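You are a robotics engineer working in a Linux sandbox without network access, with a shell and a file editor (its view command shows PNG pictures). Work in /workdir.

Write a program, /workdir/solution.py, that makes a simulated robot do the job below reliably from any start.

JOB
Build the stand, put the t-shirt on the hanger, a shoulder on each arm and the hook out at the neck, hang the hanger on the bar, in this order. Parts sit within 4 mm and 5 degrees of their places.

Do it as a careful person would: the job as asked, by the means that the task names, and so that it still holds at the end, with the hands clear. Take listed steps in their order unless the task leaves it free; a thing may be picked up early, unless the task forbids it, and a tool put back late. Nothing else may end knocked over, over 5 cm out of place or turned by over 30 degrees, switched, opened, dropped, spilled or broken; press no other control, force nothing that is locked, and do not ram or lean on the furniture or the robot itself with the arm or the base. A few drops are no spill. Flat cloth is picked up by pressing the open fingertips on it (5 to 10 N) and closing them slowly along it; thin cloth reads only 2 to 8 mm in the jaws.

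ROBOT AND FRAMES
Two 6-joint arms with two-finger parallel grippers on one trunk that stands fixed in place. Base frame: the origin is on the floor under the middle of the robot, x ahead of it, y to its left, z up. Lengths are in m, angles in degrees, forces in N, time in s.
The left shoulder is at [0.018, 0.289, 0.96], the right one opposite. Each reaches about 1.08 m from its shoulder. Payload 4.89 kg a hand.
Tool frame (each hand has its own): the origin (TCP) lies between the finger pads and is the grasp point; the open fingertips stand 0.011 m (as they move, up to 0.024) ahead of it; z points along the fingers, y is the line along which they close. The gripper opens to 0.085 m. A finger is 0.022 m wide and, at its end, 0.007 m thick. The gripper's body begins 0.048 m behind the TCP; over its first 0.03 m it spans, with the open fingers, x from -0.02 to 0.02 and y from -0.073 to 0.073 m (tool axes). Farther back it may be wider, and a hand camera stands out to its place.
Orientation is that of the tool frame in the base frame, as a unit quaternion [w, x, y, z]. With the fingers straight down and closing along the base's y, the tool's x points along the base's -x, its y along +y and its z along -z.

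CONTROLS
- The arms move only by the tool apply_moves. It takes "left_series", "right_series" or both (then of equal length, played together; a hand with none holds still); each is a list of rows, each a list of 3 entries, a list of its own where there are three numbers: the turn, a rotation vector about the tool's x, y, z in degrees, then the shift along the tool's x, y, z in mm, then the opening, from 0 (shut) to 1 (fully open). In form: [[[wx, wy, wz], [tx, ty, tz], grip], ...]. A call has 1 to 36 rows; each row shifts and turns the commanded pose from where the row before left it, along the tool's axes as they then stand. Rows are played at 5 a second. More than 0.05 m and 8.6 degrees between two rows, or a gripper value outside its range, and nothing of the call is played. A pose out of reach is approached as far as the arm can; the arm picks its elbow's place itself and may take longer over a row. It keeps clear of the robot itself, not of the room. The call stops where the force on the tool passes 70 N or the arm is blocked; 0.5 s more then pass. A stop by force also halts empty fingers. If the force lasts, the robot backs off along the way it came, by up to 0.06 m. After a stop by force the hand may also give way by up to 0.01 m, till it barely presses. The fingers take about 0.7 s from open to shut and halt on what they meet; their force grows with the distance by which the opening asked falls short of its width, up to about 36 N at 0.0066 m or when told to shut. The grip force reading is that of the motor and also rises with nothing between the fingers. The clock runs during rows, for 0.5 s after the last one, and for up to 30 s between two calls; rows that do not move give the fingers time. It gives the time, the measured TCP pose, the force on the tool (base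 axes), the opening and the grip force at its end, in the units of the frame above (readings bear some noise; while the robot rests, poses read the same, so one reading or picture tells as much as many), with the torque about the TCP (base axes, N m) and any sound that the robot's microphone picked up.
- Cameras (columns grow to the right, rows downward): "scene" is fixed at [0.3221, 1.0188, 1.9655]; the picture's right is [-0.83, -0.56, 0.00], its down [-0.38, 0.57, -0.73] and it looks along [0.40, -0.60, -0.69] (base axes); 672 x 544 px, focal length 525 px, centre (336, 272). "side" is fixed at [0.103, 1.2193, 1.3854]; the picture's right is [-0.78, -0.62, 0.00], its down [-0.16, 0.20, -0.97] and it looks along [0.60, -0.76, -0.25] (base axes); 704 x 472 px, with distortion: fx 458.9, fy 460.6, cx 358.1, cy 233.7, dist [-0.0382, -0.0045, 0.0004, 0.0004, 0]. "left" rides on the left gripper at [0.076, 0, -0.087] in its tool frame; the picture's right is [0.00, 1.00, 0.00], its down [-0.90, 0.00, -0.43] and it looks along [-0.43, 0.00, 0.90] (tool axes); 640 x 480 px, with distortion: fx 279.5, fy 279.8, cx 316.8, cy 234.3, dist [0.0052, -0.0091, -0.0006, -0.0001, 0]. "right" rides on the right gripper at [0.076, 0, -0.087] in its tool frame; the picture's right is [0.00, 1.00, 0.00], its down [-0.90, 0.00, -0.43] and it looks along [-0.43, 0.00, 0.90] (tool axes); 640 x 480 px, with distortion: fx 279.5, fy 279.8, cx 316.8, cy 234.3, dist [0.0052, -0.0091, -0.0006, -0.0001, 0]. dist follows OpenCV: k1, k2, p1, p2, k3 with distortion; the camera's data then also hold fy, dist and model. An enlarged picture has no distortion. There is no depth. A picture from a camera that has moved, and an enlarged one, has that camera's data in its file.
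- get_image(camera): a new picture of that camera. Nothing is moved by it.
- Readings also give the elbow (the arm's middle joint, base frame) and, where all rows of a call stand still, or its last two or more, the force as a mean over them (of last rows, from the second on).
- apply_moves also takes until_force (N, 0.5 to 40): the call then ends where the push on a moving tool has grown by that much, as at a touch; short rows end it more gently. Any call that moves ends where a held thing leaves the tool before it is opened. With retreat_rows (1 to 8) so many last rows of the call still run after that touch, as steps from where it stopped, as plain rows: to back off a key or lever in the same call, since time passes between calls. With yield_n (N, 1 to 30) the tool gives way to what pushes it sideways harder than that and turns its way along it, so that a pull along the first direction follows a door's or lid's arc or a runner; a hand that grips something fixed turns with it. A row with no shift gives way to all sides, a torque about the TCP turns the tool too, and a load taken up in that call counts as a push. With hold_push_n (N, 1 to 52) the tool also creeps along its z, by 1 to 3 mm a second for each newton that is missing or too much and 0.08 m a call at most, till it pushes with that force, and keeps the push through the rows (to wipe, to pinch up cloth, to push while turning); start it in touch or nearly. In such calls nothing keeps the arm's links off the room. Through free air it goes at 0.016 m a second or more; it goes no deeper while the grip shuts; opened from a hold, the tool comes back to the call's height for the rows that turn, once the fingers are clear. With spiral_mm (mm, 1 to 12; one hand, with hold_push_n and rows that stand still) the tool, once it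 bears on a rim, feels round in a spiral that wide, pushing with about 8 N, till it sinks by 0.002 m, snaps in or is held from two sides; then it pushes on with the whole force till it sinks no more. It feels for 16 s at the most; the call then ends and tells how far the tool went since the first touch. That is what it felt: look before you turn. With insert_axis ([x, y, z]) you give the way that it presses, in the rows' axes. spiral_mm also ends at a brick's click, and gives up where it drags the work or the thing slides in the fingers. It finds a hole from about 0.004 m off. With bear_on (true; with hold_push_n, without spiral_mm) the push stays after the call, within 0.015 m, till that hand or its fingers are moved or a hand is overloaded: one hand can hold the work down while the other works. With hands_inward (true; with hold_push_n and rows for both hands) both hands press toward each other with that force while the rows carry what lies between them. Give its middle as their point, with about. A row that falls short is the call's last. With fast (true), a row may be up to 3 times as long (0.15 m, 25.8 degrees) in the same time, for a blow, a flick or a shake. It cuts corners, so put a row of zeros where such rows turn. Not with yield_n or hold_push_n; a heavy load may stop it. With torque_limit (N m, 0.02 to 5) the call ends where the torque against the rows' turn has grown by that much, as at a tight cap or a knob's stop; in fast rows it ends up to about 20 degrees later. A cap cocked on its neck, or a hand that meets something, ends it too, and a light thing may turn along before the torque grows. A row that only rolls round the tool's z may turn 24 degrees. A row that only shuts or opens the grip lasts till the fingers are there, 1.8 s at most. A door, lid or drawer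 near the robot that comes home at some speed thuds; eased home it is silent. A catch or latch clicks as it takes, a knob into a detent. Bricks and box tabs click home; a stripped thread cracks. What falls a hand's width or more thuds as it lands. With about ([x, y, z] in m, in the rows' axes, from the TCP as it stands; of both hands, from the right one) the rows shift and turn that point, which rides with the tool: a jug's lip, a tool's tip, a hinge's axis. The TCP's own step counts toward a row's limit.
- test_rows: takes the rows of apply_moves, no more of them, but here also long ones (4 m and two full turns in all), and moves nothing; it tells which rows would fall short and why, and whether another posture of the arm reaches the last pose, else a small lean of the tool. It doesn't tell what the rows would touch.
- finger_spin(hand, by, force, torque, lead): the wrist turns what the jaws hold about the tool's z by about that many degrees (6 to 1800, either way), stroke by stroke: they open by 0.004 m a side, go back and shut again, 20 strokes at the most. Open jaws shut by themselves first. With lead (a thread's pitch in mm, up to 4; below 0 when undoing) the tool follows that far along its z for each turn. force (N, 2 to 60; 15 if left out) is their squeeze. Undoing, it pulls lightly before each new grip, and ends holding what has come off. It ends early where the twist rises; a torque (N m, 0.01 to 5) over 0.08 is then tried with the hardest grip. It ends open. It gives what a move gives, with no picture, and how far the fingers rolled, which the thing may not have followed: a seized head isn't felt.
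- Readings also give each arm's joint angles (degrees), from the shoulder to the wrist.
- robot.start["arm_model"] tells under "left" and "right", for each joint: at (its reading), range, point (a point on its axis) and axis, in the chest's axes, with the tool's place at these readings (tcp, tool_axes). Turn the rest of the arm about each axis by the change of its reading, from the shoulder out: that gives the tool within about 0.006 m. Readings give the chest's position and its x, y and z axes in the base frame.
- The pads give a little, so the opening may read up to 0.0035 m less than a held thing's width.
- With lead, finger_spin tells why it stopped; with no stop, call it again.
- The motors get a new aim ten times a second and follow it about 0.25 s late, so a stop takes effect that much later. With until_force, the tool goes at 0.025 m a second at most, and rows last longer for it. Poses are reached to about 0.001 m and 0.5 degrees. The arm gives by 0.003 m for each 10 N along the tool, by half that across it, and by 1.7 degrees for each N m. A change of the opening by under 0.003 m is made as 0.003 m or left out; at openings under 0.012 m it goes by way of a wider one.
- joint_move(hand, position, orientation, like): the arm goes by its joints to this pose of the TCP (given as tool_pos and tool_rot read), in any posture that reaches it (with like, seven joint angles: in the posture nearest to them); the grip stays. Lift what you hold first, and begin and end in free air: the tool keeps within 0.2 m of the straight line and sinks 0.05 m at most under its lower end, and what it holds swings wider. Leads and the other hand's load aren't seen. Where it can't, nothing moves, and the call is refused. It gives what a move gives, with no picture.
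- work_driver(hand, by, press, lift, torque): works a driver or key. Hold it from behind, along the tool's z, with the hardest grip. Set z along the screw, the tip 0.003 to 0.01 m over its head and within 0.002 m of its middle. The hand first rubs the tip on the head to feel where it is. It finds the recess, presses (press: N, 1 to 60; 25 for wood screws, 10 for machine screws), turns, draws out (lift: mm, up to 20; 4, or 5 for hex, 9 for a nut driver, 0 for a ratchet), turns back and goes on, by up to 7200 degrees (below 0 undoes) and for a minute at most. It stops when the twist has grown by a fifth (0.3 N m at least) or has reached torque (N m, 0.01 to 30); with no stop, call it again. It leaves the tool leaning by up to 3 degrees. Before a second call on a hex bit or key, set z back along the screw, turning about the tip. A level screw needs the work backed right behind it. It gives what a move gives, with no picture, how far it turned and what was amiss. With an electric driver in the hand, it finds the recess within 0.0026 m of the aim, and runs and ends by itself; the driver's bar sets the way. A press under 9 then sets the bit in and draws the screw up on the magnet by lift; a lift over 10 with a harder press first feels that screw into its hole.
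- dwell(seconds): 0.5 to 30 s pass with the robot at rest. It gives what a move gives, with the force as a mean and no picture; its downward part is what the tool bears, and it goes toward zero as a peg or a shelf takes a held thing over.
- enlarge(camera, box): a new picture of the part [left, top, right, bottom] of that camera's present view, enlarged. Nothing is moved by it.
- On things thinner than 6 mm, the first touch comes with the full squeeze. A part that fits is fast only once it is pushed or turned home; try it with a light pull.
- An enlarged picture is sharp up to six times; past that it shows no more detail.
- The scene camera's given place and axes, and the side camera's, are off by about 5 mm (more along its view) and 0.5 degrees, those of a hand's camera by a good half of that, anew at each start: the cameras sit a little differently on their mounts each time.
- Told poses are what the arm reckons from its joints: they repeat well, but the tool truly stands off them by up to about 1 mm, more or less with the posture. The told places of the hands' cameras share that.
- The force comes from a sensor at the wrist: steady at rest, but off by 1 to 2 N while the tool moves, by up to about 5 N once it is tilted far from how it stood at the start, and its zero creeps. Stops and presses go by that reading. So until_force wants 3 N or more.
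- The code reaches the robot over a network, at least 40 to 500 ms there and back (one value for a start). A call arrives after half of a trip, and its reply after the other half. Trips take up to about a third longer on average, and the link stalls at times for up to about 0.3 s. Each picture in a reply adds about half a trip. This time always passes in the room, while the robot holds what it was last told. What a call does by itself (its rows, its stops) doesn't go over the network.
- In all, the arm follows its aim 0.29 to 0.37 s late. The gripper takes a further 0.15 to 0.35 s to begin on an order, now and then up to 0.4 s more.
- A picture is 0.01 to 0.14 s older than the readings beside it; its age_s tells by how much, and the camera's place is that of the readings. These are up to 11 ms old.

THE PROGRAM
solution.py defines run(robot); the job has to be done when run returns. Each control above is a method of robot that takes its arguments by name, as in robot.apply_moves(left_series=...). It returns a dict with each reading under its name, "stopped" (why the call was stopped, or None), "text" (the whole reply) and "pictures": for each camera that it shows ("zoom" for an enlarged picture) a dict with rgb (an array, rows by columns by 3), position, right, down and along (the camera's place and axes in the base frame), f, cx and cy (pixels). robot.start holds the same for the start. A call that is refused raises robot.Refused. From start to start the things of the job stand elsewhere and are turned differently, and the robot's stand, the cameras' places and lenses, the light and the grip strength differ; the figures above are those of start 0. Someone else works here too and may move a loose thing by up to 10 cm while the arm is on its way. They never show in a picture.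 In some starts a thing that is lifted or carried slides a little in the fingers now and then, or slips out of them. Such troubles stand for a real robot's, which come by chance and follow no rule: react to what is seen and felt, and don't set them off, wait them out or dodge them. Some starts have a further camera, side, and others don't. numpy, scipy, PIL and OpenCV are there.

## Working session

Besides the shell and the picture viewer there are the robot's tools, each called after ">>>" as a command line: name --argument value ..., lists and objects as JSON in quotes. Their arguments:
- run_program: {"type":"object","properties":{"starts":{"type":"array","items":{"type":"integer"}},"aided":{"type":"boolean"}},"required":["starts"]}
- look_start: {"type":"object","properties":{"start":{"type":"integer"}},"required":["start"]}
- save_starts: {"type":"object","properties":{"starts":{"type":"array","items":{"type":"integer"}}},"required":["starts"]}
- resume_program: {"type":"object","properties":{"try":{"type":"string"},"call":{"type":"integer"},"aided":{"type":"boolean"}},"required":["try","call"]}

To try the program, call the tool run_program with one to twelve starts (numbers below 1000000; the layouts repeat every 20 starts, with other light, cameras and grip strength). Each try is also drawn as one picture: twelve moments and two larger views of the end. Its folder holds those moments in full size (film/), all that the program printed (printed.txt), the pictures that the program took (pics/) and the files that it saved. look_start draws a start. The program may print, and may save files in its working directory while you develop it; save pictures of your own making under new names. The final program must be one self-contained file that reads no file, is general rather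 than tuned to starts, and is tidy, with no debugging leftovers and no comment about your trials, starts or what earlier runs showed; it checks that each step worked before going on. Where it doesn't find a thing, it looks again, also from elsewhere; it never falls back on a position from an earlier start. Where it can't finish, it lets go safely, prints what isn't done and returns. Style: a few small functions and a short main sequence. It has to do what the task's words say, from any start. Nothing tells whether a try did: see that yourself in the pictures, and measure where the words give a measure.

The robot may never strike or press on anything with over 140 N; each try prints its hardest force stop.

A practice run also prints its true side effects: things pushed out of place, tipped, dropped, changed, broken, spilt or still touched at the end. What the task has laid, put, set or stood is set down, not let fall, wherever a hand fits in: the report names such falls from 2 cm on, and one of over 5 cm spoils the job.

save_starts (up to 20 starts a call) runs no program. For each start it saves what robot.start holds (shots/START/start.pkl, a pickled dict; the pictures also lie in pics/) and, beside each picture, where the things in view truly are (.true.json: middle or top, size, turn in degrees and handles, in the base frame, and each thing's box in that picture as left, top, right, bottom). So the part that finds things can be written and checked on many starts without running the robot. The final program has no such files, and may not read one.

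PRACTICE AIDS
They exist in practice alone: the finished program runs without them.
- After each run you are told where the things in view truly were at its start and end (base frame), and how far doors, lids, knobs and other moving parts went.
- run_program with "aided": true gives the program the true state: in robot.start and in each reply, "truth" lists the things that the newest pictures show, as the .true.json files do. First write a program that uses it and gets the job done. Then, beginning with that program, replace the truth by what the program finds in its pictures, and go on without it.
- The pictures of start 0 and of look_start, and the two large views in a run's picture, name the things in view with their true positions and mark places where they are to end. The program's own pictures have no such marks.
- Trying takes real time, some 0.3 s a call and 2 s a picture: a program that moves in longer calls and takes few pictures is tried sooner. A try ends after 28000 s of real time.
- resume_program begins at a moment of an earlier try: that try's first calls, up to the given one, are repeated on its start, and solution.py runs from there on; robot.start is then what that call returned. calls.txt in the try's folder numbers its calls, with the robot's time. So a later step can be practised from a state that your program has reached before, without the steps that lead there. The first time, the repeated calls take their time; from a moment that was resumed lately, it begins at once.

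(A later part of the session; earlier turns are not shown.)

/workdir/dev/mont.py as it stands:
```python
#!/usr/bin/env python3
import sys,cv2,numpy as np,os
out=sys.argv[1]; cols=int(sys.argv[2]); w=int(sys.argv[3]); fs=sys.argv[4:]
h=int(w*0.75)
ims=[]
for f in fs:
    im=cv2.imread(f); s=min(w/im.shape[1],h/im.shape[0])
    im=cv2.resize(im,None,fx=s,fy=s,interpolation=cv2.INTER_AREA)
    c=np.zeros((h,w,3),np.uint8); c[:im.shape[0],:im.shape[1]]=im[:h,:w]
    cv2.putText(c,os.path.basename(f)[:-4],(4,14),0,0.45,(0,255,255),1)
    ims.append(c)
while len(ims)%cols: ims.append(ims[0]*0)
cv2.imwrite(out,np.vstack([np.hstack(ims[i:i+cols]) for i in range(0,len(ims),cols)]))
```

```bash
cd /workdir; cat src/b_kin.py src/c_cam.py exp/common.py exp/sh11.py; cat dev/lib.py dev/fake.py dev/g.sh
```

```text
# ---------------------------------------------------------------- the arms

SHOULDER = np.array([0.06, 0.42, 0.96])
UPPER, FORE, OFFSET, WRIST, HAND_LENGTH = 0.425, 0.392, 0.134, 0.1, 0.242
TOOL_AT_ZERO = np.array([[-1.0, 0, 0], [0, 0, -1], [0, -1, 0]])
LIMITS = np.array([[-170, 170], [-95, 112], [2, 164], [-66, 273], [-170, 170], [-175, 175]], float)
MIRROR = np.diag([1.0, -1, 1, 1])


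def rot(k, degrees):
    c, s = np.cos(np.radians(degrees)), np.sin(np.radians(degrees))
    i, j = (k + 1) % 3, (k + 2) % 3
    R = np.eye(3)
    R[i, i], R[i, j], R[j, i], R[j, j] = c, -s, s, c
    return R


def links(hand, q):
    """Tool pose and the corner points of the arm for six joint angles."""
    R1 = rot(2, -q[0])
    R2 = R1 @ rot(1, q[1])
    R3 = R2 @ rot(1, q[2])
    R4 = R3 @ rot(1, -q[3])
    R = R4 @ rot(0, q[4]) @ rot(1, q[5]) @ TOOL_AT_ZERO
    out = R1[:, 1]
    elbow = SHOULDER + UPPER * R2[:, 2]
    fore = elbow + FORE * R3[:, 2]
    knee = fore - OFFSET * out
    wrist = knee + WRIST * R4[:, 0]
    T = frame(wrist + HAND_LENGTH * R[:, 2], R)
    points = np.array([SHOULDER - 0.138 * out, elbow - 0.138 * out, elbow - 0.007 * out, fore - 0.007 * out, knee, wrist])
    return (T, points) if hand == 'left' else (MIRROR @ T @ MIRROR, points * [1, -1, 1])


def joints_for(hand, T, flip=1):
    """Joint angles that reach T with the elbow up, or None; `flip` picks the wrist's side."""
    T = T if hand == 'left' else MIRROR @ T @ MIRROR
    w = T[:3, 3] - HAND_LENGTH * T[:3, 2] - SHOULDER
    radius = np.hypot(w[0], w[1])
    if radius < OFFSET + 0.01:
        return None
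    swing = np.degrees(np.arctan2(w[1], w[0]) + np.arcsin(OFFSET / radius))
    R1 = rot(2, -swing)
    w, R = R1 @ w, R1 @ T[:3, :3] @ TOOL_AT_ZERO.T
    q5 = flip * np.degrees(np.arccos(np.clip(R[1, 1], -1, 1)))
    pitch = np.arctan2(flip * R[0, 1], flip * R[2, 1])
    q6 = np.degrees(np.arctan2(flip * R[1, 0], -flip * R[1, 2]))
    x, z = w[0] - WRIST * np.cos(pitch), w[2] + WRIST * np.sin(pitch)
    c = (x * x + z * z - UPPER ** 2 - FORE ** 2) / (2 * UPPER * FORE)
    if abs(c) > 1:
        return None
    q3 = np.arccos(c)
    q2 = np.arctan2(x, z) - np.arctan2(FORE * np.sin(q3), UPPER + FORE * np.cos(q3))
    q4 = wrap(np.degrees(q2 + q3 - pitch) - 103.5) + 103.5
    return np.array([-swing, np.degrees(q2), np.degrees(q3), q4, q5, q6])


def slack(q):
    """How far, in degrees, a posture is from the joints' ends, the stretched elbow and the lined-up wrist."""
    if q is None:
        return -100.0
    return float(min(np.min(q - LIMITS[:, 0]), np.min(LIMITS[:, 1] - q), q[2] - 12, abs(q[4]) - 15, 165 - abs(q[4])))


# ---------------------------------------------------------------- cameras

LENS = np.array([0.076, 0.0, -0.087])


def axes_of(pic):
    return np.array([pic['right'], pic['down'], pic['along']], float)


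def lens_of(pic):
    K = np.array([[pic['f'], 0, pic['cx']], [0, pic.get('fy', pic['f']), pic['cy']], [0, 0, 1.0]])
    return K, np.array(pic.get('dist', np.zeros(5)), float)


def project(pic, points):
    """Pixel coordinates (pixel centres at whole numbers) of points in the base frame."""
    c = (np.asarray(points, float) - pic['position']) @ axes_of(pic).T
    K, (k1, k2, p1, p2, k3) = lens_of(pic)
    depth = np.maximum(c[..., 2], 1e-4)
    x, y = c[..., 0] / depth, c[..., 1] / depth
    r2 = np.minimum(x * x + y * y, 3.0)
    gain = 1 + r2 * (k1 + r2 * (k2 + r2 * k3))
    u = x * gain + 2 * p1 * x * y + p2 * (r2 + 2 * x * x)
    v = y * gain + p1 * (r2 + 2 * y * y) + 2 * p2 * x * y
    return np.stack([K[0, 0] * u + K[0, 2], K[1, 1] * v + K[1, 2]], -1) - 0.5


def rays(pic, pixels):
    pixels = np.asarray(pixels, float)
    flat = cv2.undistortPoints(pixels.reshape(-1, 1, 2) + 0.5, *lens_of(pic)).reshape(-1, 2)
    d = np.column_stack([flat, np.ones(len(flat))]) @ axes_of(pic)
    return (d / np.linalg.norm(d, axis=1, keepdims=True)).reshape(pixels.shape[:-1] + (3,))


def on_level(pic, pixels, z):
    d = rays(pic, pixels)
    return pic['position'] + d * ((z - pic['position'][2]) / d[..., 2:])


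def zoom_on(rig, camera, point, size):
    """Enlarged picture of a field `size` metres wide round a point."""
    pic = dict(rig.robot.start['pictures'][camera])
    if camera in HANDS:
        T = rig.pose(camera)
        R = T[:3, :3]
        pic.update(position=T[:3, 3] + R @ LENS, right=R @ Y, down=R @ [-0.903, 0, -0.43], along=R @ [-0.43, 0, 0.903])
    full = np.array(pic['rgb'].shape[1::-1])
    half = full / 2 * np.clip(size * pic['f'] / np.linalg.norm(point - pic['position']) / full[0], 1 / 6, 1)
    middle = np.clip(project(pic, point), half, full - half)
    return rig.picture(camera, np.round(np.r_[middle - half, middle + half]))
import time
def shirt(rig):
    return [t for t in rig.now['truth'] if t['name']=='t-shirt'][0]
def stamp(rig,msg=''):
    print(f"[{time.strftime('%H:%M:%S')} t={rig.now['clock']}] {msg} gaps {rig.gap('left')} {rig.gap('right')} F {rig.force('left')} {rig.force('right')}", flush=True)
def tell(rig):
    s=shirt(rig); print('   own',s['own_corners'],'neck',s['neck'],'open',s['lies_open'],'c',s['centre'], flush=True)
def save(name,pic):
    im=pic['rgb']
    if pic['down'][2]>0.2: im=im[::-1,::-1]
    cv2.imwrite(name+'.png',np.ascontiguousarray(im[...,::-1]))
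def pinch(rig,hand,p,yaw,lean=0,opening=0.5):
    T=tool([p[0],p[1],0.85],yaw,lean)
    rig.go(hand,[T,shifted(T,-0.095*Z)],grips={hand:opening})
    s=rig.go(hand,shifted(T,-0.125*Z),step=0.005,options=dict(until_force=4))
    stamp(rig,f'touch {s} {rig.pose(hand)[:3,3]}')
    s=rig.play({hand:[rig.pose(hand)]*4},{hand:[opening*.6,opening*.3,0,0]},hold_push_n=6)
    stamp(rig,f'pinch {s} {rig.pose(hand)[:3,3]}')
def layout(rig):
    b=[t for t in rig.robot.start['truth'] if t['name']=='rail base'][0]['centre']
    L=[(.857,.092),(.846,-.191),(.882,-.073),(.856,.036),(.903,.053),(.908,-.017),(.947,-.068),(.906,-.087),(.899,-.039),(.915,-.058),(.913,-.038),(.901,-.022),(.888,.003),(.927,-.067),(.897,.083),(.926,-.033),(.915,.01),(.91,-.022),(.916,-.052),(.939,-.061)]
    return int(np.argmin(np.linalg.norm(np.array(L)-b[:2],axis=1)))
FAST=dict(step=0.048,swing=8.5)
def mv(rig,**a):
    goals={h:a[h] for h in HANDS if h in a}
    for h,g in goals.items():
        at=rig.pose(h)
        for T in (g if isinstance(g,list) else [g]):
            for s in np.linspace(0.1,1,10):
                q=joints_for(h,blend(at,T,s))
                if slack(q)<0: raise Failed(f'{h} no reach {q} {T[:3,3]}')
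            at=T
    a={**FAST,**a}
    s=rig.move(**a)
    if s: raise Failed(s)
    for h,g in goals.items():
        T=g[-1] if isinstance(g,list) else g
        e=np.linalg.norm(rig.pose(h)[:3,3]-T[:3,3])
        if e>0.01: raise Failed(f'{h} short by {e} '+rig.now['text'][:300])
def eye(cam_at,target,roll=0,up=12):
    """tool pose whose camera sits at cam_at and has target `up` degrees off tool z toward the fingers"""
    d=unit(np.array(target)-cam_at)
    T=tool([0,0,0],yaw_of(d),90+np.degrees(np.arcsin(d[2]))-up)
    T[:3,3]=np.array(cam_at)-T[:3,:3]@LENS
    return T
def take_sleeve(rig):
    sh=[t for t in rig.robot.start['truth'] if t['name']=='t-shirt'][0]
    p=np.array(sh['corners'][0])
    T=tool([p[0],p[1],0.85],-45)
    mv(rig,left=[T,shifted(T,-0.106*Z)],grips={'left':0.6})
    rig.jaws('left',0,1)
    stamp(rig,'closed')
    return p
def truth(rig,name): return [t for t in rig.now['truth'] if t['name']==name]
def hanger_frame(t):
    u=heading(t['yaw']); v=heading(t['yaw']+90)
    return frame([t['centre'][0],t['centre'][1],0.7425],np.column_stack([u,v,Z]))
GR=aim([0.017,0.060,0],[-0.567,-0.824,0],[-0.824,0.567,0])
def fetch_hanger(rig,GR=GR,vh=-115):
    H=hanger_frame([t for t in rig.robot.start['truth'] if t['name']=='hanger'][0])
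    for lean in (10,15,20,25,30,35):
        z=np.array([0,np.sin(np.radians(lean)),-np.cos(np.radians(lean))])
        GL=aim(np.array([0,-0.0975,0])-0.008*z,z,X)
        if min(slack(joints_for('left',shifted(H@GL,dz*Z))) for dz in (0,0.08))>8: break
    T=H@GL
    mv(rig,left=[shifted(T,[-0.1,0,0.15]),shifted(T,0.05*Z)],grips={'left':0.35})
    mv(rig,left=T,step=0.02)
    rig.jaws('left',0,1); stamp(rig,f'hanger gripped lean {lean}')
    mv(rig,left=[shifted(T,0.05*Z),shifted(T,[-0.15,-0.05,0.25])])
    H2=frame([0.62,0.08,1.12],np.column_stack([heading(vh-90),heading(vh),Z]))
    TR=H2@GR
    back=shifted(TR,-0.08*TR[:3,2])
    mv(rig,left=H2@GL,right=back,grips={'right':0.5})
    mv(rig,right=TR,step=0.02)
    save('handover',rig.picture('right'))
    rig.jaws('right',0,1); stamp(rig,'right gripped')
    rig.jaws('left',0.4,1)
    mv(rig,left=shifted(rig.pose('left'),-0.1*rig.pose('left')[:3,2]))
    rig.picture('right'); print(truth(rig,'hanger'),H2[:3,3])
def hanger_at(point,uv,f,tilt):
    a=np.radians(tilt); F=heading(f)
    u=Z*np.cos(a)-F*np.sin(a); v=-F*np.cos(a)-Z*np.sin(a)
    return frame(np.array(point)-uv[0]*u-uv[1]*v,np.column_stack([u,v,np.cross(u,v)]))
TIP=(-0.184,-0.080); APEX=(0,0.013)
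def stem_grasp(H):
    for lean in range(0,70,2):
        z=np.array([0,np.sin(np.radians(lean)),-np.cos(np.radians(lean))])
        G=aim(np.array([0,0.025,0])-0.006*z,z,-Y)
        if min(slack(joints_for('left',shifted(H@G,dz*Z))) for dz in (0,0.05))>3: return G
def hang_pose(point,uv,phi,e=Y):
    """hanger frame: -u tip toward e at phi=0, down at 90; point uv at `point`"""
    a=np.radians(phi); u=-e*np.cos(a)+Z*np.sin(a); v=Z*np.cos(a)+e*np.sin(a)
    return frame(np.array(point)-uv[0]*u-uv[1]*v,np.column_stack([u,v,np.cross(u,v)]))
def dark_hole(pic):
    im=cv2.GaussianBlur(pic['rgb'].astype(np.float32),(0,0),1.2); r,g,b=im[...,0],im[...,1],im[...,2]
    cloth=(r>1.3*g+1)&(b>0.8*g)&(r<170)
    level=np.median(r[cloth])
    lab,n=ndimage.label(ndimage.binary_opening(cloth&(r<0.35*level),iterations=2))
    if not n: return None
    k=1+np.argmax(ndimage.sum(lab>0,lab,range(1,n+1))); return lab==k
def meet(lines):
    A=sum(np.eye(3)-np.outer(d,d) for p,d in lines); b=sum((np.eye(3)-np.outer(d,d))@p for p,d in lines)
    return np.linalg.solve(A,b)
def look_down(cam_at,target,yaw):
    """tool pose with the camera at cam_at, its axis through target; picture's up toward heading yaw"""
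    d=unit(np.array(target)-cam_at); r=unit(np.cross(d,-heading(yaw))); dn=np.cross(d,r)
    R=np.column_stack([-0.903*dn-0.43*d,r,-0.43*dn+0.903*d]); u,_,vt=np.linalg.svd(R); R=u@vt
    return frame(np.array(cam_at)-R@LENS,R)
EDGE=[.464,.468,.568,.528,.52,.524,.568,.552,.528,.572,.508,.528,.536,.56,.524,.524,.512,.524,.512,.57]
def clear_table(rig,edge,y0):
    for t in rig.robot.start['truth']:
        c=np.array(t['centre'])
        if t['name'] in ('tube joiner','side hook','post head','end knob') and abs(c[1]-y0)<0.36 and c[1]<shirt(rig)['centre'][1]-0.14:
            h='left' if c[1]>0 else 'right'
            yaw=wrap(t['yaw'],180) if t['name']=='side hook' else 0
            T=tool([c[0],c[1],0.85],yaw)
            rig.go(h,T,grips={h:0.55},**FAST); rig.go(h,shifted(T,-0.104*Z),step=0.03); rig.jaws(h,0,1)
            rig.go(h,[T,tool([edge-0.07,c[1],0.85],0)],**FAST); rig.jaws(h,0.6,1)
            rig.go(h,tool([0.55,0.3*SIDE[h],1.0]),**FAST)
def flat_hanger(point,uv,a):
    u,v=heading(a),heading(a+90)
    return frame(np.array(point)-uv[0]*u-uv[1]*v,np.column_stack([u,v,Z]))
def at(H,u,v,n=0): return H[:3,3]+H[:3,:3]@[u,v,n]
def spin(T,degrees,parts=1):
    return [frame(T[:3,3],turn(Z,degrees*(k+1)/parts)@T[:3,:3]) for k in range(parts)]
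def run(robot):
    rig=Rig(robot)
    n=layout(rig)
    #         yaw0 fold drop  pinch(yaw,open,force,back) R  dz
    yaw0,fold,drop,(pyaw,pop,pf,pback),R,dz={
      16:(135,'C',0.12,(0,0.45,6,0.022),0.25,0.019),18:(135,'Z',0.12,(0,0.45,3,0.022),0.265,0.019),
      11:(135,'Z',0.15,(90,0.4,6,0.03),0.265,0.019),15:(-45,'C',0.12,(0,0.3,10,0.02),0.24,0.019),
      13:(135,'Z',0.10,(0,0.6,6,0.022),0.25,0.012),14:(-45,'Z',0.12,(90,0.3,3,0.025),0.25,0.025),
      0:(135,'C',0.15,(0,0.3,5,0.014),0.28,0.019),10:(135,'C',0.10,(90,0.5,9,0.032),0.255,0.019)}[n]
    log=open('log.txt','w')
    def note(m):
        s=shirt(rig); log.write(f"t={rig.now['clock']} {m} gaps {rig.gap('left')} {rig.gap('right')} F {rig.force('left')} {rig.force('right')} T {rig.now['left_torque']} neck {s['neck']} {[(t['yaw'],t['tilt']) for t in truth(rig,'hanger')]}\n"); log.flush()
    base=truth(rig,'rail base')[0]['centre']; edge=EDGE[n]; y0=base[1]+0.01
    H0=hanger_frame(truth(rig,'hanger')[0]); p=np.array(shirt(rig)['corners'][0])
    clear_table(rig,edge,y0)
    C=np.array([0.63,0.24,1.40]); F=heading(45); L=heading(135); roll=-158+(180 if yaw0>0 else 0)
    N=np.array([0.6,0.19,1.0]); T=tool([p[0],p[1],0.85],yaw0)
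    mv(rig,left=[tool([0.6,0.4,1.05],yaw0/2),T],right=[tool([0.55,-0.1,1.05],30,45),aim(N-0.15*F,F,-Z)],grips={'left':0.6,'right':1})
    mv(rig,left=shifted(T,-0.106*Z)); rig.jaws('left',0,1)
    mv(rig,left=[shifted(T,0.15*Z),tool(C+[0,0.12,0],45,8),tool(C,-20,15,roll)],rest=6)
    rig.picture('right')
    d=wrap(-140-yaw_of(np.array(shirt(rig)['neck'])-C-[0.002,0.008,0])); roll-=d
    if abs(d)>15: mv(rig,left=tool(C,-20,15,max(roll,-160)),swing=4,rest=4)
    save('a',rig.picture('right')); note(f'a roll {roll} {shirt(rig)["own_corners"]}')
    N=np.array(shirt(rig)['neck']); G=N+0.01*F+0.04*L-drop*Z
    mv(rig,right=[aim(G-d*F,F,-Z) for d in (0.07,0.04,0.02,0)]); save('b',rig.picture('right'))
    rig.jaws('right',0,1); note('grasp')
    if rig.gap('right')<0.0007: return
    span=C[2]-G[2]-0.012; sk=0.07-(drop-0.12)*0.4; wide=np.sqrt(span**2-sk**2)
    xf=base[0]-0.09; xe=edge+0.075; top=xf-xe
    def both(x,h,s):
        lr=(30-60*s) if yaw0>0 else -60
        return tool([x+sk*s,y0+0.25,0.745+max(h-sk*(1-s),0.012)],-50,45,lr),tool([x,y0+0.25-wide,0.745+h],15,45,-85)
    if fold=='C': way=[(xf-0.42+top,0.46,0),(xf,top+0.02,0)]
    else: k=(0.42-top)/2; way=[(xf-0.01,0.46,0),(xf-k,0.44-k,0),(xf,top+0.02,0)]
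    way+=[(xf-top/2,top/2+0.025,0.3),(xe,0.012,1)]
    P=[both(*w) for w in way]
    mv(rig,left=[tool([0.64,0.28,1.3],-35,30,roll*0.7),P[0][0]],right=[tool([0.62,0.03,1.12],30,70,-45),P[0][1]],rest=3)
    M=np.array([edge+0.1,y0,0.75])
    save('c',zoom_on(rig,'scene',M+0.25*Z,0.9)); note('spread')
    mv(rig,left=[q[0] for q in P[1:]],right=[q[1] for q in P[1:]],step=0.03)
    rig.play({h:[rig.pose(h)] for h in HANDS},{'left':0.6,'right':0.6})
    view=tool([edge+0.06,y0,0.95])
    mv(rig,left=[shifted(P[-1][0],[-0.02,0.05,0.06]),tool([0.7,0.42,1.0],30)],right=[shifted(P[-1][1],[-0.05,-0.02,0.06]),view])
    save('d',rig.picture('right')); note(f'laid {shirt(rig)["own_corners"]}')
    N=np.array(shirt(rig)['neck']); N[2]=0.72
    if np.linalg.norm(N[:2]-[xe-0.04,y0])>0.12: return
    # hanger, camera on the hook side
    best=None
    for lean in range(0,40,2):
        for skew in (0,6,-6):
            z=np.array([0,np.sin(np.radians(lean)),-np.cos(np.radians(lean))])
            G=aim(np.array([0,0.025,0])-0.006*z,z,Y); T=H0@G; T=spin(T,skew)[0]
            if best is None and min(slack(joints_for('left',shifted(T,dz_*Z))) for dz_ in (0,0.05))>1: best=G,T
    G,T=best; q6=joints_for('left',T)[5]; sg=np.sign(q6)
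    mv(rig,left=[tool([0.75,0.45,0.95],90*sg),tool([0.85,T[1,3],0.85],140*sg),shifted(T,0.05*Z)],grips={'left':0.35})
    mv(rig,left=T,step=0.025); rig.jaws('left',0,1)
    TIP1=(0.186,-0.08); zp=0.746*Z-N[2]*Z
    start=flat_hanger(N+zp+[-0.05,0,0],TIP1,38)
    mv(rig,left=[shifted(T,0.05*Z),tool([0.8,0.42,0.92],130*sg),tool([0.7,0.4,0.95],40*sg),shifted(start@G,[0.03,0.15,0.15])])
    Q=N+[pback,0.012,0]; TP=tool([Q[0],Q[1],0.77],pyaw)
    mv(rig,right=TP,grips={'right':pop})
    rig.go('right',shifted(TP,-0.035*Z),step=0.005,options=dict(until_force=3)); note(f'touch {rig.pose("right")[2,3]}')
    rig.play({'right':[rig.pose('right')]*5},{'right':[pop*.75,pop*.5,pop*.25,0,0]},hold_push_n=pf); note(f'pinch {rig.pose("right")[2,3]}')
    UP=frame([Q[0],Q[1],0.795],turn(X,25)@TP[:3,:3])
    mv(rig,right=[shifted(TP,0.015*Z),UP],left=[shifted(start@G,[0,0.03,0.05]),start@G],step=0.03)
    def snap(name):
        save(name,rig.picture('right')); save(name+'l',rig.picture('left')); save(name+'s',zoom_on(rig,'scene',N+[0.04,0,0.02],0.6)); note(name)
    snap('e')
    H1=flat_hanger(N+zp+[0.08,0.062,0],TIP1,38)
    mv(rig,left=H1@G,step=0.02); snap('f')
    mv(rig,right=shifted(UP,-0.012*Z)); rig.jaws('right',0.4,1)
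    E=np.array([N[0]+0.008,N[1]-0.098,0.744]); TE=tool(E,90)
    mv(rig,right=[shifted(UP,0.03*Z),shifted(TE,0.06*Z)],grips={'right':0.55}); save('g',rig.picture('right'))
    mv(rig,right=TE,step=0.03); rig.jaws('right',0,1); note('ear')
    if rig.gap('right')<0.0007: return
    def stage(a,apex,u,v):
        H=flat_hanger([N[0]+apex[0],N[1]+apex[1],0.765],(0,0.013),a); e=at(H,u,v,dz)
        return H@G,tool(e,yaw_of(at(H,0,0.02)-e)*0.5+45,20)
    def ring(b): return -R*np.cos(np.radians(b)),0.02-R*np.sin(np.radians(b))
    steps=[[(50,(-0.07,0.04),0.0,-0.14),(62,(-0.04,0.05),-0.07,-0.14)],[(72,(-0.025,0.055),-0.13,-0.135)],[(80,(-0.02,0.055))+ring(40)],
           [(85,(-0.02,0.055))+ring(27)],[(88,(-0.02,0.055))+ring(14)],[(90,(-0.02,0.05),-0.2,0.0),(90,(-0.01,0.02),-0.12,0.01)]]
    for k,st in enumerate(steps):
        P=[stage(*s) for s in st]
        mv(rig,left=[q[0] for q in P],right=[q[1] for q in P],step=0.02,swing=5,rest=1); snap(f'i{k}')
        if rig.gap('right')<0.0007 or np.linalg.norm(rig.force('right'))>58: return
    rig.jaws('right',0.5,1)
    T=rig.pose('left')
    mv(rig,right=[shifted(rig.pose('right'),[0,-0.03,0.08]),tool([edge+0.05,y0-0.2,0.95],60,25)]); snap('y')
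    mv(rig,left=[shifted(T,0.15*Z),tool([0.6,0.2,1.2],-65,30,-130),tool([0.6,0.15,1.3],-55,70,-160)],right=[tool([0.5,-0.25,1.0],50,45),tool([0.45,-0.2,1.15],45,70),tool([0.45,-0.2,1.15],45,70)],rest=3)
    save('z',rig.picture('right')); save('zs',zoom_on(rig,'scene',np.array([0.6,0.15,1.15]),0.8)); note('z')
import glob
for f in sorted(glob.glob('/workdir/src/[a-y]_*.py')): exec(compile(open(f).read(),f,'exec'))
import json, pickle, os, sys
np.set_printoptions(precision=4,suppress=True,linewidth=180)
def loadpic(path):
    p=json.load(open(path[:-4]+'.json')); p={k:(np.array(v) if isinstance(v,list) else v) for k,v in p.items()}
    p['rgb']=cv2.imread(path)[...,::-1].copy(); return p
def wr(name,im,gamma=1):
    im=np.asarray(im)
    if im.dtype==bool: im=im*255
    if gamma!=1: im=255*(im/255.)**gamma
    im=np.clip(im,0,255).astype(np.uint8)
    cv2.imwrite(name,im[...,::-1] if im.ndim==3 else im)
def ortho(pic,centre,size,z,px=0.0005,yaw=0):
    """top view: image up = +x (rotated by yaw), image left = +y"""
    nx,ny=int(size[0]/px),int(size[1]/px)
    i,j=np.mgrid[:nx,:ny]
    P=np.array([centre[0],centre[1],z])+((nx/2-i)*px)[...,None]*heading(yaw)+((ny/2-j)*px)[...,None]*heading(yaw+90)
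    uv=project(pic,P).astype(np.float32)
    return cv2.remap(pic['rgb'],uv[...,0],uv[...,1],cv2.INTER_CUBIC)
"""kinematic dry run of solution.py: python3 dev/fake.py START"""
import sys,pickle,json,glob,numpy as np,os
src=open('/workdir/solution.py').read(); G={}; exec(compile(src,'solution.py','exec'),G)
from scipy.spatial.transform import Rotation
if 'dark_hole' in G:
    def dh(pic):
        m=np.zeros((480,640),bool); m[240,320]=1; return m
    G['dark_hole']=dh; G['meet']=lambda l: np.array([0.58+float(os.environ.get('DX',0)),0.07,1.25])
os.makedirs('/tmp/fk',exist_ok=True); os.chdir('/tmp/fk')
class Fake:
    class Refused(Exception): pass
    def __init__(s,n):
        s.n=n
        s.start=pickle.load(open(f'/workdir/shots/{n}/start.pkl','rb'))
        th={}
        for f in glob.glob(f'/workdir/shots/{n}/pics/*.true.json'):
            for x in json.load(open(f))['things']: th[(x['name'],tuple(x['centre']))]=x
        s.start['truth']=list(th.values()); s.now=dict(s.start)
        for t in s.start['truth']:
            if t['name']=='t-shirt': t['neck']=[0.60,0.22,1.10]
        s.T={h:G['Rig'](s).pose(h) for h in ('left','right')}
    def apply_moves(s,**a):
        for h in s.T:
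            for w,t,g in a.get(h+'_series',[]):
                assert np.linalg.norm(w)<8.6*(3 if a.get('fast') else 1)+1e-6 and np.linalg.norm(t)<50*(3 if a.get('fast') else 1)+1e-6
                s.T[h]=s.T[h]@G['frame'](np.array(t)/1000,Rotation.from_rotvec(np.radians(w)).as_matrix())
                s.now[h+'_finger_gap']=max(0.002,g*0.085)
            q=G['joints_for'](h,s.T[h])
            x,y,z,w=Rotation.from_matrix(s.T[h][:3,:3]).as_quat()
            s.now[h+'_tool_rot']=[w,x,y,z]; s.now[h+'_tool_pos']=list(s.T[h][:3,3])
            if q is not None: s.now[h+'_joint angles']=list(np.insert(q,2,0))
        s.now['clock']=round(s.now['clock']+0.7+0.2*max(len(a.get(h+'_series',[])) for h in s.T),1)
        return dict(s.now)
        
    def dwell(s,seconds): s.now['clock']+=seconds; return dict(s.now)
    def get_image(s,camera):
        if 'EDGE' in G and s.now['right_tool_pos'][2]<0.96:
            b=[t for t in s.start['truth'] if t['name']=='rail base'][0]['centre']
            for t in s.start['truth']:
                if t['name']=='t-shirt': t['neck']=[G['EDGE'][s.n%20]+0.035,b[1],0.722]
        s.now['right_force']=[0,8,0]
        return dict(s.now,pictures=s.start['pictures'])
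    def enlarge(s,camera,box): return dict(s.now,pictures={'zoom':s.start['pictures'][camera]})
np.set_printoptions(precision=3,suppress=True,linewidth=200)
for n in sys.argv[1:]:
    import io,contextlib,traceback
    buf=io.StringIO(); r=Fake(int(n))
    try:
        with contextlib.redirect_stdout(buf): G['run'](r)
        print(n,'ok',r.now['clock'])
    except Exception as e:
        print(n,buf.getvalue()[-200:]); tb=traceback.extract_tb(e.__traceback__); print(" > ".join(f"{f.name}:{f.lineno}" for f in tb[1:]), repr(e)[:200])
#!/bin/bash
# montage with gamma: g.sh cols width files -> /tmp/m1.png
python3 /workdir/dev/mont.py /tmp/m1.png "$@"
python3 -c "
import cv2,numpy as np
im=cv2.imread('/tmp/m1.png'); cv2.imwrite('/tmp/m1.png',(255*(im/255.)**0.6).astype(np.uint8))"
```

```bash
cd /workdir; ls exp runs runs/* | head -80; which gcc g++ clang cc; python3 -c "import numba" ; python3 -c "import mujoco"; nproc
```

```text
exp:
common.py
look1.py
sh1.py
sh10.py
sh11.py
sh2.py
sh3.py
sh4.py
sh5.py
sh6.py
sh7.py
sh8.py
sh9.py

runs:
002_start13
003_start13
004_start13
005_start13
005_start19
005_start6
005_start7
006_start0
006_start11
006_start14
007_start0
007_start14
008_start13
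008_start18
009_start15
009_start18
010_start0
010_start11
010_start13
010_start15
010_start18
011_start0
011_start11
011_start13
011_start14
011_start15
011_start16
011_start18
012_start11
012_start13
012_start14
012_start15
012_start16
012_start18
013_start11
014_start11
015_start0
015_start11
015_start13
015_start14
015_start15
015_start16
015_start18
016_start0
016_start10
016_start11
016_start13
016_start14
016_start15
016_start16
016_start18

runs/002_start13:
calls.txt
film.png
pics
printed.txt
solution.py

runs/003_start13:
calls.txt
film.png
printed.txt
solution.py
2which: no gcc in (/usr/local/sbin:/usr/local/bin:/usr/sbin:/usr/bin:/sbin:/bin)
which: no g++ in (/usr/local/sbin:/usr/local/bin:/usr/sbin:/usr/bin:/sbin:/bin)
which: no clang in (/usr/local/sbin:/usr/local/bin:/usr/sbin:/usr/bin:/sbin:/bin)
which: no cc in (/usr/local/sbin:/usr/local/bin:/usr/sbin:/usr/bin:/sbin:/bin)
Traceback (most recent call last):
  File "<string>", line 1, in <module>
    import numba
ModuleNotFoundError: No module named 'numba'
```

```bash
cd /workdir; cat runs/012_start16/solution.py | sed -n '/^def run/,$p'; ls runs/012_start16 runs/012_start16/*; cat runs/012_start16/printed.txt; cat runs/012_start1[48]/*.txt | grep -v '^ *[0-9]' | head -40
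```

```text
def run(robot):
    rig=Rig(robot)
    n=layout(rig)
    #        az   fwd  left   up   roll pitch open slide
    az,gf,gl,gu,r,pitch,op,slide={16:(-90,0.028,-0.014,-0.030,-15,0,0.3,0.012),18:(-90,0.03,-0.012,-0.025,-15,25,0.3,0.015),
      14:(-105,0.032,-0.016,-0.035,-20,0,0.3,0.02),
      15:(-135,0.03,-0.018,0.02,0,0,0.55,0),11:(-110,0.03,-0.012,0.015,0,0,0.45,0),13:(-160,0.025,-0.012,0.015,0,0,0.7,0)}[n]
    log=open('log.txt','w')
    def note(m):
        s=shirt(rig); log.write(f"t={rig.now['clock']} {m} gaps {rig.gap('left')} {rig.gap('right')} F {rig.force('left')} {rig.force('right')} TL {rig.now['left_torque']} neck {s['neck']}\n"); log.flush()
    H0=hanger_frame(truth(rig,'hanger')[0])
    C=np.array([0.63,0.24,1.40]); f=45; F=heading(f); L=heading(f+90); roll=-130-(az+110)
    def hand(p,r=0,pitch=0):
        d=F*np.cos(np.radians(pitch))+Z*np.sin(np.radians(pitch))
        return frame(p,turn(d,r)@aim(p,d,-Z)[:3,:3])
    N=np.array([0.6,0.19,1.13])
    mv(rig,left=tool([0.6,0.45,1.05],-45),right=hand(N-0.15*F))
    p=take_sleeve(rig)
    mv(rig,left=[tool([p[0],p[1],1.0],-45),tool(C+[0,0.12,0],-20,15,roll/2),tool(C,-20,15,roll)],rest=6)
    rig.picture('right'); note('a')
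    roll-=wrap(az-yaw_of(np.array(shirt(rig)['neck'])-C-[0.002,0.008,0]))
    mv(rig,left=tool(C,-20,15,roll),swing=4,rest=5)
    save('a',rig.picture('right')); note(f'a roll {roll}')
    N=np.array(shirt(rig)['neck']); a=yaw_of(N-C-[0.002,0.008,0])
    ear=N+0.032*heading(a-90)+0.058*Z
    G=ear+gf*F+gl*L+gu*Z
    d=hand(G,r,pitch)[:3,2]
    mv(rig,right=hand(G-0.065*d,r,pitch),grips={'right':op})
    save('b',rig.picture('right'))
    mv(rig,right=[hand(G,r,pitch),hand(G+slide*Z+0.3*slide*L,r,pitch)],step=0.015)
    save('c',rig.picture('right'))
    rig.jaws('right',0,1)
    save('d',rig.picture('right')); note('grasp')
    if rig.gap('right')<0.0007: return
    P=np.array([0.6,-0.04,1.33])
    mv(rig,left=tool([0.70,0.22,1.30],-20,15,roll/2),right=tool([0.62,0.06,1.30],45,45))
    rig.jaws('left',0.4,1)
    G=stem_grasp(H0); T=H0@G
    TR=aim(P,Y-Z,Y)
    mv(rig,left=[tool([0.7,0.4,1.3],0,10),shifted(T,[-0.12,0,0.2]),shifted(T,0.05*Z)],right=[tool(P,45,20,60),tool(P,70,30,130),TR],grips={'left':0.35})
    mv(rig,left=T,step=0.025)
    rig.jaws('left',0,1); save('e',rig.picture('right')); note('hanger')
    N=np.array(shirt(rig)['neck']); tip=(-0.184,-0.080)
    mv(rig,left=[shifted(T,0.04*Z),tool([0.75,0.42,1.05],0,45),hang_pose(N+0.14*Y+0.05*Z,tip,120)@G])
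    def snap(name,side=True):
        save(name,rig.picture('right')); save(name+'s',zoom_on(rig,'scene',P+[0,0.08,-0.15],0.6))
        if side: save(name+'t',zoom_on(rig,'side',P+[0,0.08,-0.15],0.6))
        save(name+'l',rig.picture('left')); note(name)
    snap('f')
    N=np.array(shirt(rig)['neck']); log.write(f"{truth(rig,'hanger')} {rig.pose('left')@np.linalg.inv(G)}\n")
    mv(rig,left=hang_pose(N+0.035*Y+0.03*Z,tip,120)@G,step=0.03); snap('g',False)
    mv(rig,left=[hang_pose(N-0.005*Y-0.015*Z,tip,120)@G,hang_pose(N-0.02*Y-0.07*Z,tip,115)@G],step=0.015); snap('h',False)
    E=TR[:3,3]+0.02*TR[:3,2]
    for k,(u,v,phi) in enumerate([(0.06,-0.115,108),(0.12,-0.112,100),(0.15,-0.11,90),(0.175,-0.107,80),(0.198,-0.088,72),(0.198,-0.06,62),(0.15,-0.025,50)]):
        mv(rig,left=hang_pose(E,(u,v),phi)@G,step=0.02,swing=5,rest=2); snap(f'i{k}',k%2==0)
        if rig.gap('right')<0.0007 or np.linalg.norm(rig.force('right'))>50: return
        if k==2 and np.linalg.norm(rig.force('right'))<3: return
    E2=np.array([0.6,-0.04,1.31])
    mv(rig,left=hang_pose(E2,(0.10,-0.01),0)@G,right=shifted(TR,E2-E))
    rig.jaws('right',0.4,1)
    mv(rig,right=shifted(TR,[0,-0.12,0.06]),rest=3); snap('z')
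runs/012_start16/a.png
runs/012_start16/b.png
runs/012_start16/c.png
runs/012_start16/calls.txt
runs/012_start16/d.png
runs/012_start16/e.png
runs/012_start16/f.png
runs/012_start16/film.png
runs/012_start16/fl.png
runs/012_start16/fs.png
runs/012_start16/ft.png
runs/012_start16/g.png
runs/012_start16/gl.png
runs/012_start16/gs.png
runs/012_start16/log.txt
runs/012_start16/printed.txt
runs/012_start16/solution.py

runs/012_start16:
a.png
b.png
c.png
calls.txt
d.png
e.png
f.png
film
film.png
fl.png
fs.png
ft.png
g.png
gl.png
gs.png
log.txt
pics
printed.txt
solution.py

runs/012_start16/film:
00_0s.png
01_6s.png
02_16s.png
03_16s.png
04_22s.png
05_28s.png
06_33s.png
07_39s.png
08_48s.png
09_48s.png
10_53s.png
11_57s.png

runs/012_start16/pics:
000_left.json
000_left.png
000_right.json
000_right.png
000_scene.json
000_scene.png
000_side.json
000_side.png
007_right.json
007_right.png
009_right.json
009_right.png
012_right.json
012_right.png
014_right.json
014_right.png
017_right.json
017_right.png
025_right.json
025_right.png
028_right.json
028_right.png
029_zoom.json
029_zoom.png
030_zoom.json
030_zoom.png
031_left.json
031_left.png
033_right.json
033_right.png
034_zoom.json
034_zoom.png
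036_left.json
036_left.png
[21:38:31 t=8.6] closed gaps 0.0019 0.0853 F [0.  0.2 2. ] [ 0.4 -0.1 -0.8]
Traceback (most recent call last):
  File "solution.py", line 406, in run
    mv(rig,left=[hang_pose(N-0.005*Y-0.015*Z,tip,120)@G,hang_pose(N-0.02*Y-0.07*Z,tip,115)@G],step=0.015); snap('h',False)
    ~~^^^^^^^^^^^^^^^^^^^^^^^^^^^^^^^^^^^^^^^^^^^^^^^^^^^^^^^^^^^^^^^^^^^^^^^^^^^^^^^^^^^^^^^^^^^^^^^^^^^
  File "solution.py", line 300, in mv
    if e>0.01: raise Failed(f'{h} short by {e} '+rig.now['text'][:300])
               ^^^^^^^^^^^^^^^^^^^^^^^^^^^^^^^^^^^^^^^^^^^^^^^^^^^^^^^^
<run_path>.Failed: left short by 0.024173260891514396 clock: 56.8
left_tool_pos: [0.5905, 0.1661, 1.3718]
left_tool_rot: [-0.404, 0.634, -0.332, 0.569]
left_force: [1.2, 59.2, 25.5]
left_torque: [-0.91, 0.37, 0.43]
left_finger_gap: 0.0089
left_grip_force: 34.3
left_joint angles: [25.4, 0.7, 0.0, 105.1, 194.1, 123.2, 118.0]
left_elbow: [0.0621, 0.411, 1
t=14.5 a gaps 0.002 0.0851 F [ 0.5  1.9 -0.5] [-1.   2.7 -4.6] TL [-0.3, 0.12, -0.13] neck [0.607, 0.181, 1.084]
t=16.8 a roll -140.46227152342223 gaps 0.002 0.0851 F [-0.2  2.  -0.5] [-0.8  2.7 -4.6] TL [-0.32, -0.02, -0.13] neck [0.617, 0.184, 1.082]
t=23.8 grasp gaps 0.002 0.0017 F [ 0.1  1.7 -0.4] [-0.9  2.4 -4.9] TL [-0.26, 0.04, -0.11] neck [0.637, 0.207, 1.087]
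t=36.3 hanger gaps 0.0064 0.0017 F [0.1 0.5 1. ] [ 1.   0.9 -2.9] TL [-0.1, 0.06, -0.02] neck [0.592, -0.013, 1.322]
t=42.2 f gaps 0.0064 0.0017 F [-1.1  7.7  4.8] [ 1.1  0.9 -3. ] TL [-0.16, 0.72, -1.12] neck [0.592, -0.013, 1.322]
[{'name': 'hanger', 'centre': [0.593, 0.282, 1.49], 'size': [0.367, 0.005, 0.198], 'yaw': 90.0, 'tilt': 123, 'foot_top_z': [1.282, 1.698]}] [[-3.57542078e-03 -6.46200007e-03 -9.99972729e-01  5.92997600e-01]
 [ 4.95901664e-01  8.68347286e-01 -7.38451872e-03  2.81760297e-01]
 [ 8.68371324e-01 -4.95914543e-01  9.98096579e-05  1.48928316e+00]
 [ 0.00000000e+00  0.00000000e+00  0.00000000e+00  1.00000000e+00]]
t=44.4 g gaps 0.0064 0.0017 F [-1.5  7.3  5.4] [ 1.1  1.  -2.9] TL [-0.15, 0.8, -1.04] neck [0.592, -0.013, 1.322]
[21:38:16 t=7.5] closed gaps 0.002 0.0851 F [-0.2 -0.5  2.7] [-1.   2.5 -4.5]
Traceback (most recent call last):
  File "solution.py", line 406, in run
    mv(rig,left=[hang_pose(N-0.005*Y-0.015*Z,tip,120)@G,hang_pose(N-0.02*Y-0.07*Z,tip,115)@G],step=0.015); snap('h',False)
    ~~^^^^^^^^^^^^^^^^^^^^^^^^^^^^^^^^^^^^^^^^^^^^^^^^^^^^^^^^^^^^^^^^^^^^^^^^^^^^^^^^^^^^^^^^^^^^^^^^^^^
  File "solution.py", line 300, in mv
    if e>0.01: raise Failed(f'{h} short by {e} '+rig.now['text'][:300])
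               ^^^^^^^^^^^^^^^^^^^^^^^^^^^^^^^^^^^^^^^^^^^^^^^^^^^^^^^^
<run_path>.Failed: left short by 0.022273503728786503 clock: 47.4
left_tool_pos: [0.5842, 0.1578, 1.3868]
left_tool_rot: [-0.406, 0.644, -0.329, 0.559]
left_force: [-3.1, 60.7, 29.9]
left_torque: [-1.0, 0.64, -0.72]
left_finger_gap: 0.0084
left_grip_force: 32.8
left_joint angles: [27.5, 0.5, 0.0, 102.4, 189.6, 126.4, 118.8]
left_elbow: [0.0598, 0.4119,
t=15.3 a gaps 0.0021 0.0852 F [ 0.4  0.2 -1.6] [-1.8  3.4  0.7] TL [-0.02, 0.02, -0.07] neck [0.631, 0.175, 1.081]
t=17.7 a roll -150.78482460299188 gaps 0.0021 0.0852 F [ 0.3  0.  -1.8] [-1.8  3.3  0.9] TL [0.0, 0.01, -0.07] neck [0.63, 0.179, 1.082]
t=25.3 grasp gaps 0.0021 0.0021 F [ 0.3 -0.1 -1.2] [-2.2  4.3  2. ] TL [0.02, 0.02, -0.06] neck [0.635, 0.187, 1.088]
t=38.7 hanger gaps 0.0063 0.0021 F [-0.1  0.1  0.7] [-0.1 -0.3  0.4] TL [0.02, -0.05, 0.0] neck [0.59, -0.015, 1.323]
t=44.7 f gaps 0.006 0.0021 F [ 0.4 -1.6 -2.4] [-0.2 -0.4  0.1] TL [0.08, -0.4, 0.17] neck [0.59, -0.015, 1.323]
[{'name': 'hanger', 'centre': [0.591, 0.285, 1.492], 'size': [0.367, 0.005, 0.198], 'yaw': 90.0, 'tilt': 123, 'foot_top_z': [1.285, 1.7]}] [[ 0.00307308 -0.00418684 -0.99998651  0.59140006]
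 [ 0.49590672  0.86837323 -0.00211181  0.28438517]
 [ 0.86837036 -0.49589355  0.00474486  1.49236505]
 [ 0.          0.          0.          1.        ]]
```

```bash
cd /workdir; R=runs/012_start; dev/g.sh 4 480 ${R}16/{a,b,c,d}.png ${R}18/{a,b,c,d}.png ${R}14/{a,b,c,d}.png
```

```text
(no output)
```

View /tmp/m1.png

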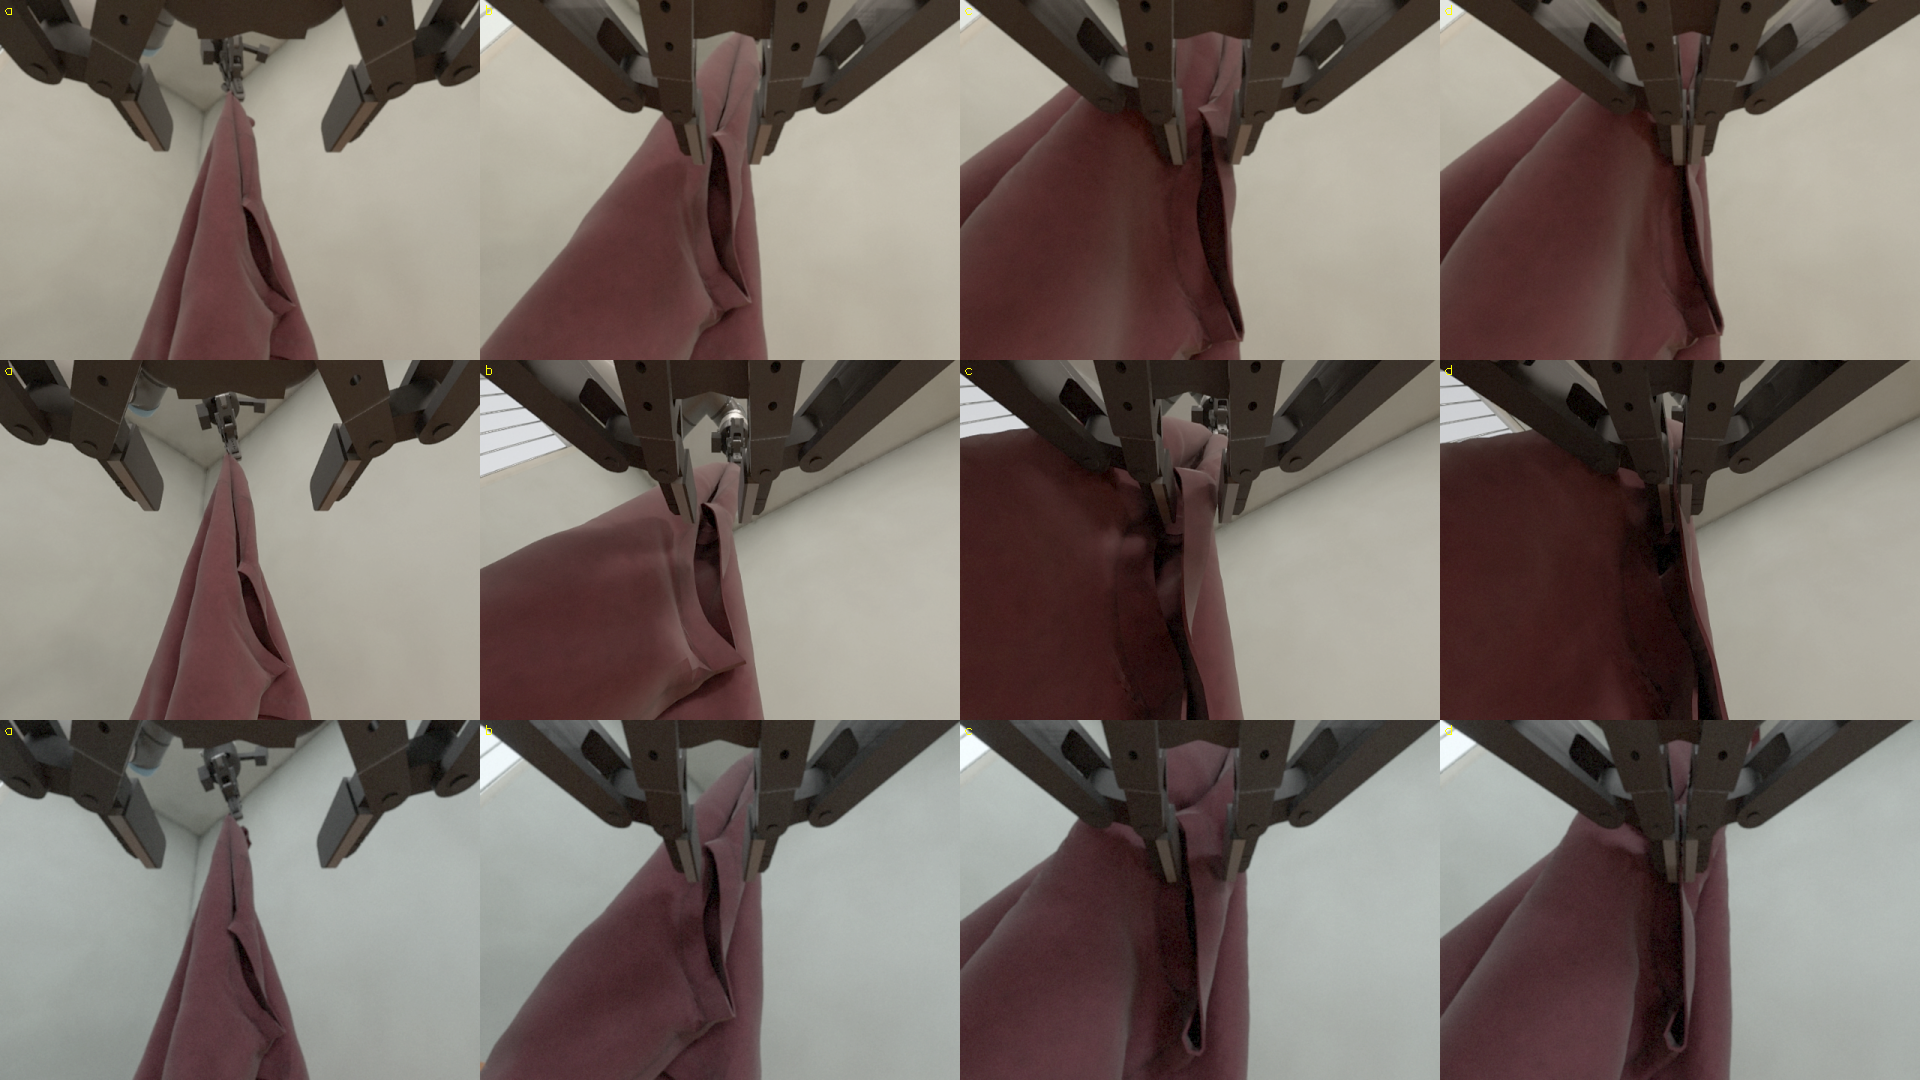

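```bash
cd /workdir; R=runs/012_start; dev/g.sh 4 480 ${R}16/{f,fs,ft,g}.png ${R}18/{f,fs,ft,g}.png ${R}14/{f,fs,ft,g}.png
```

```text
(no output)
```

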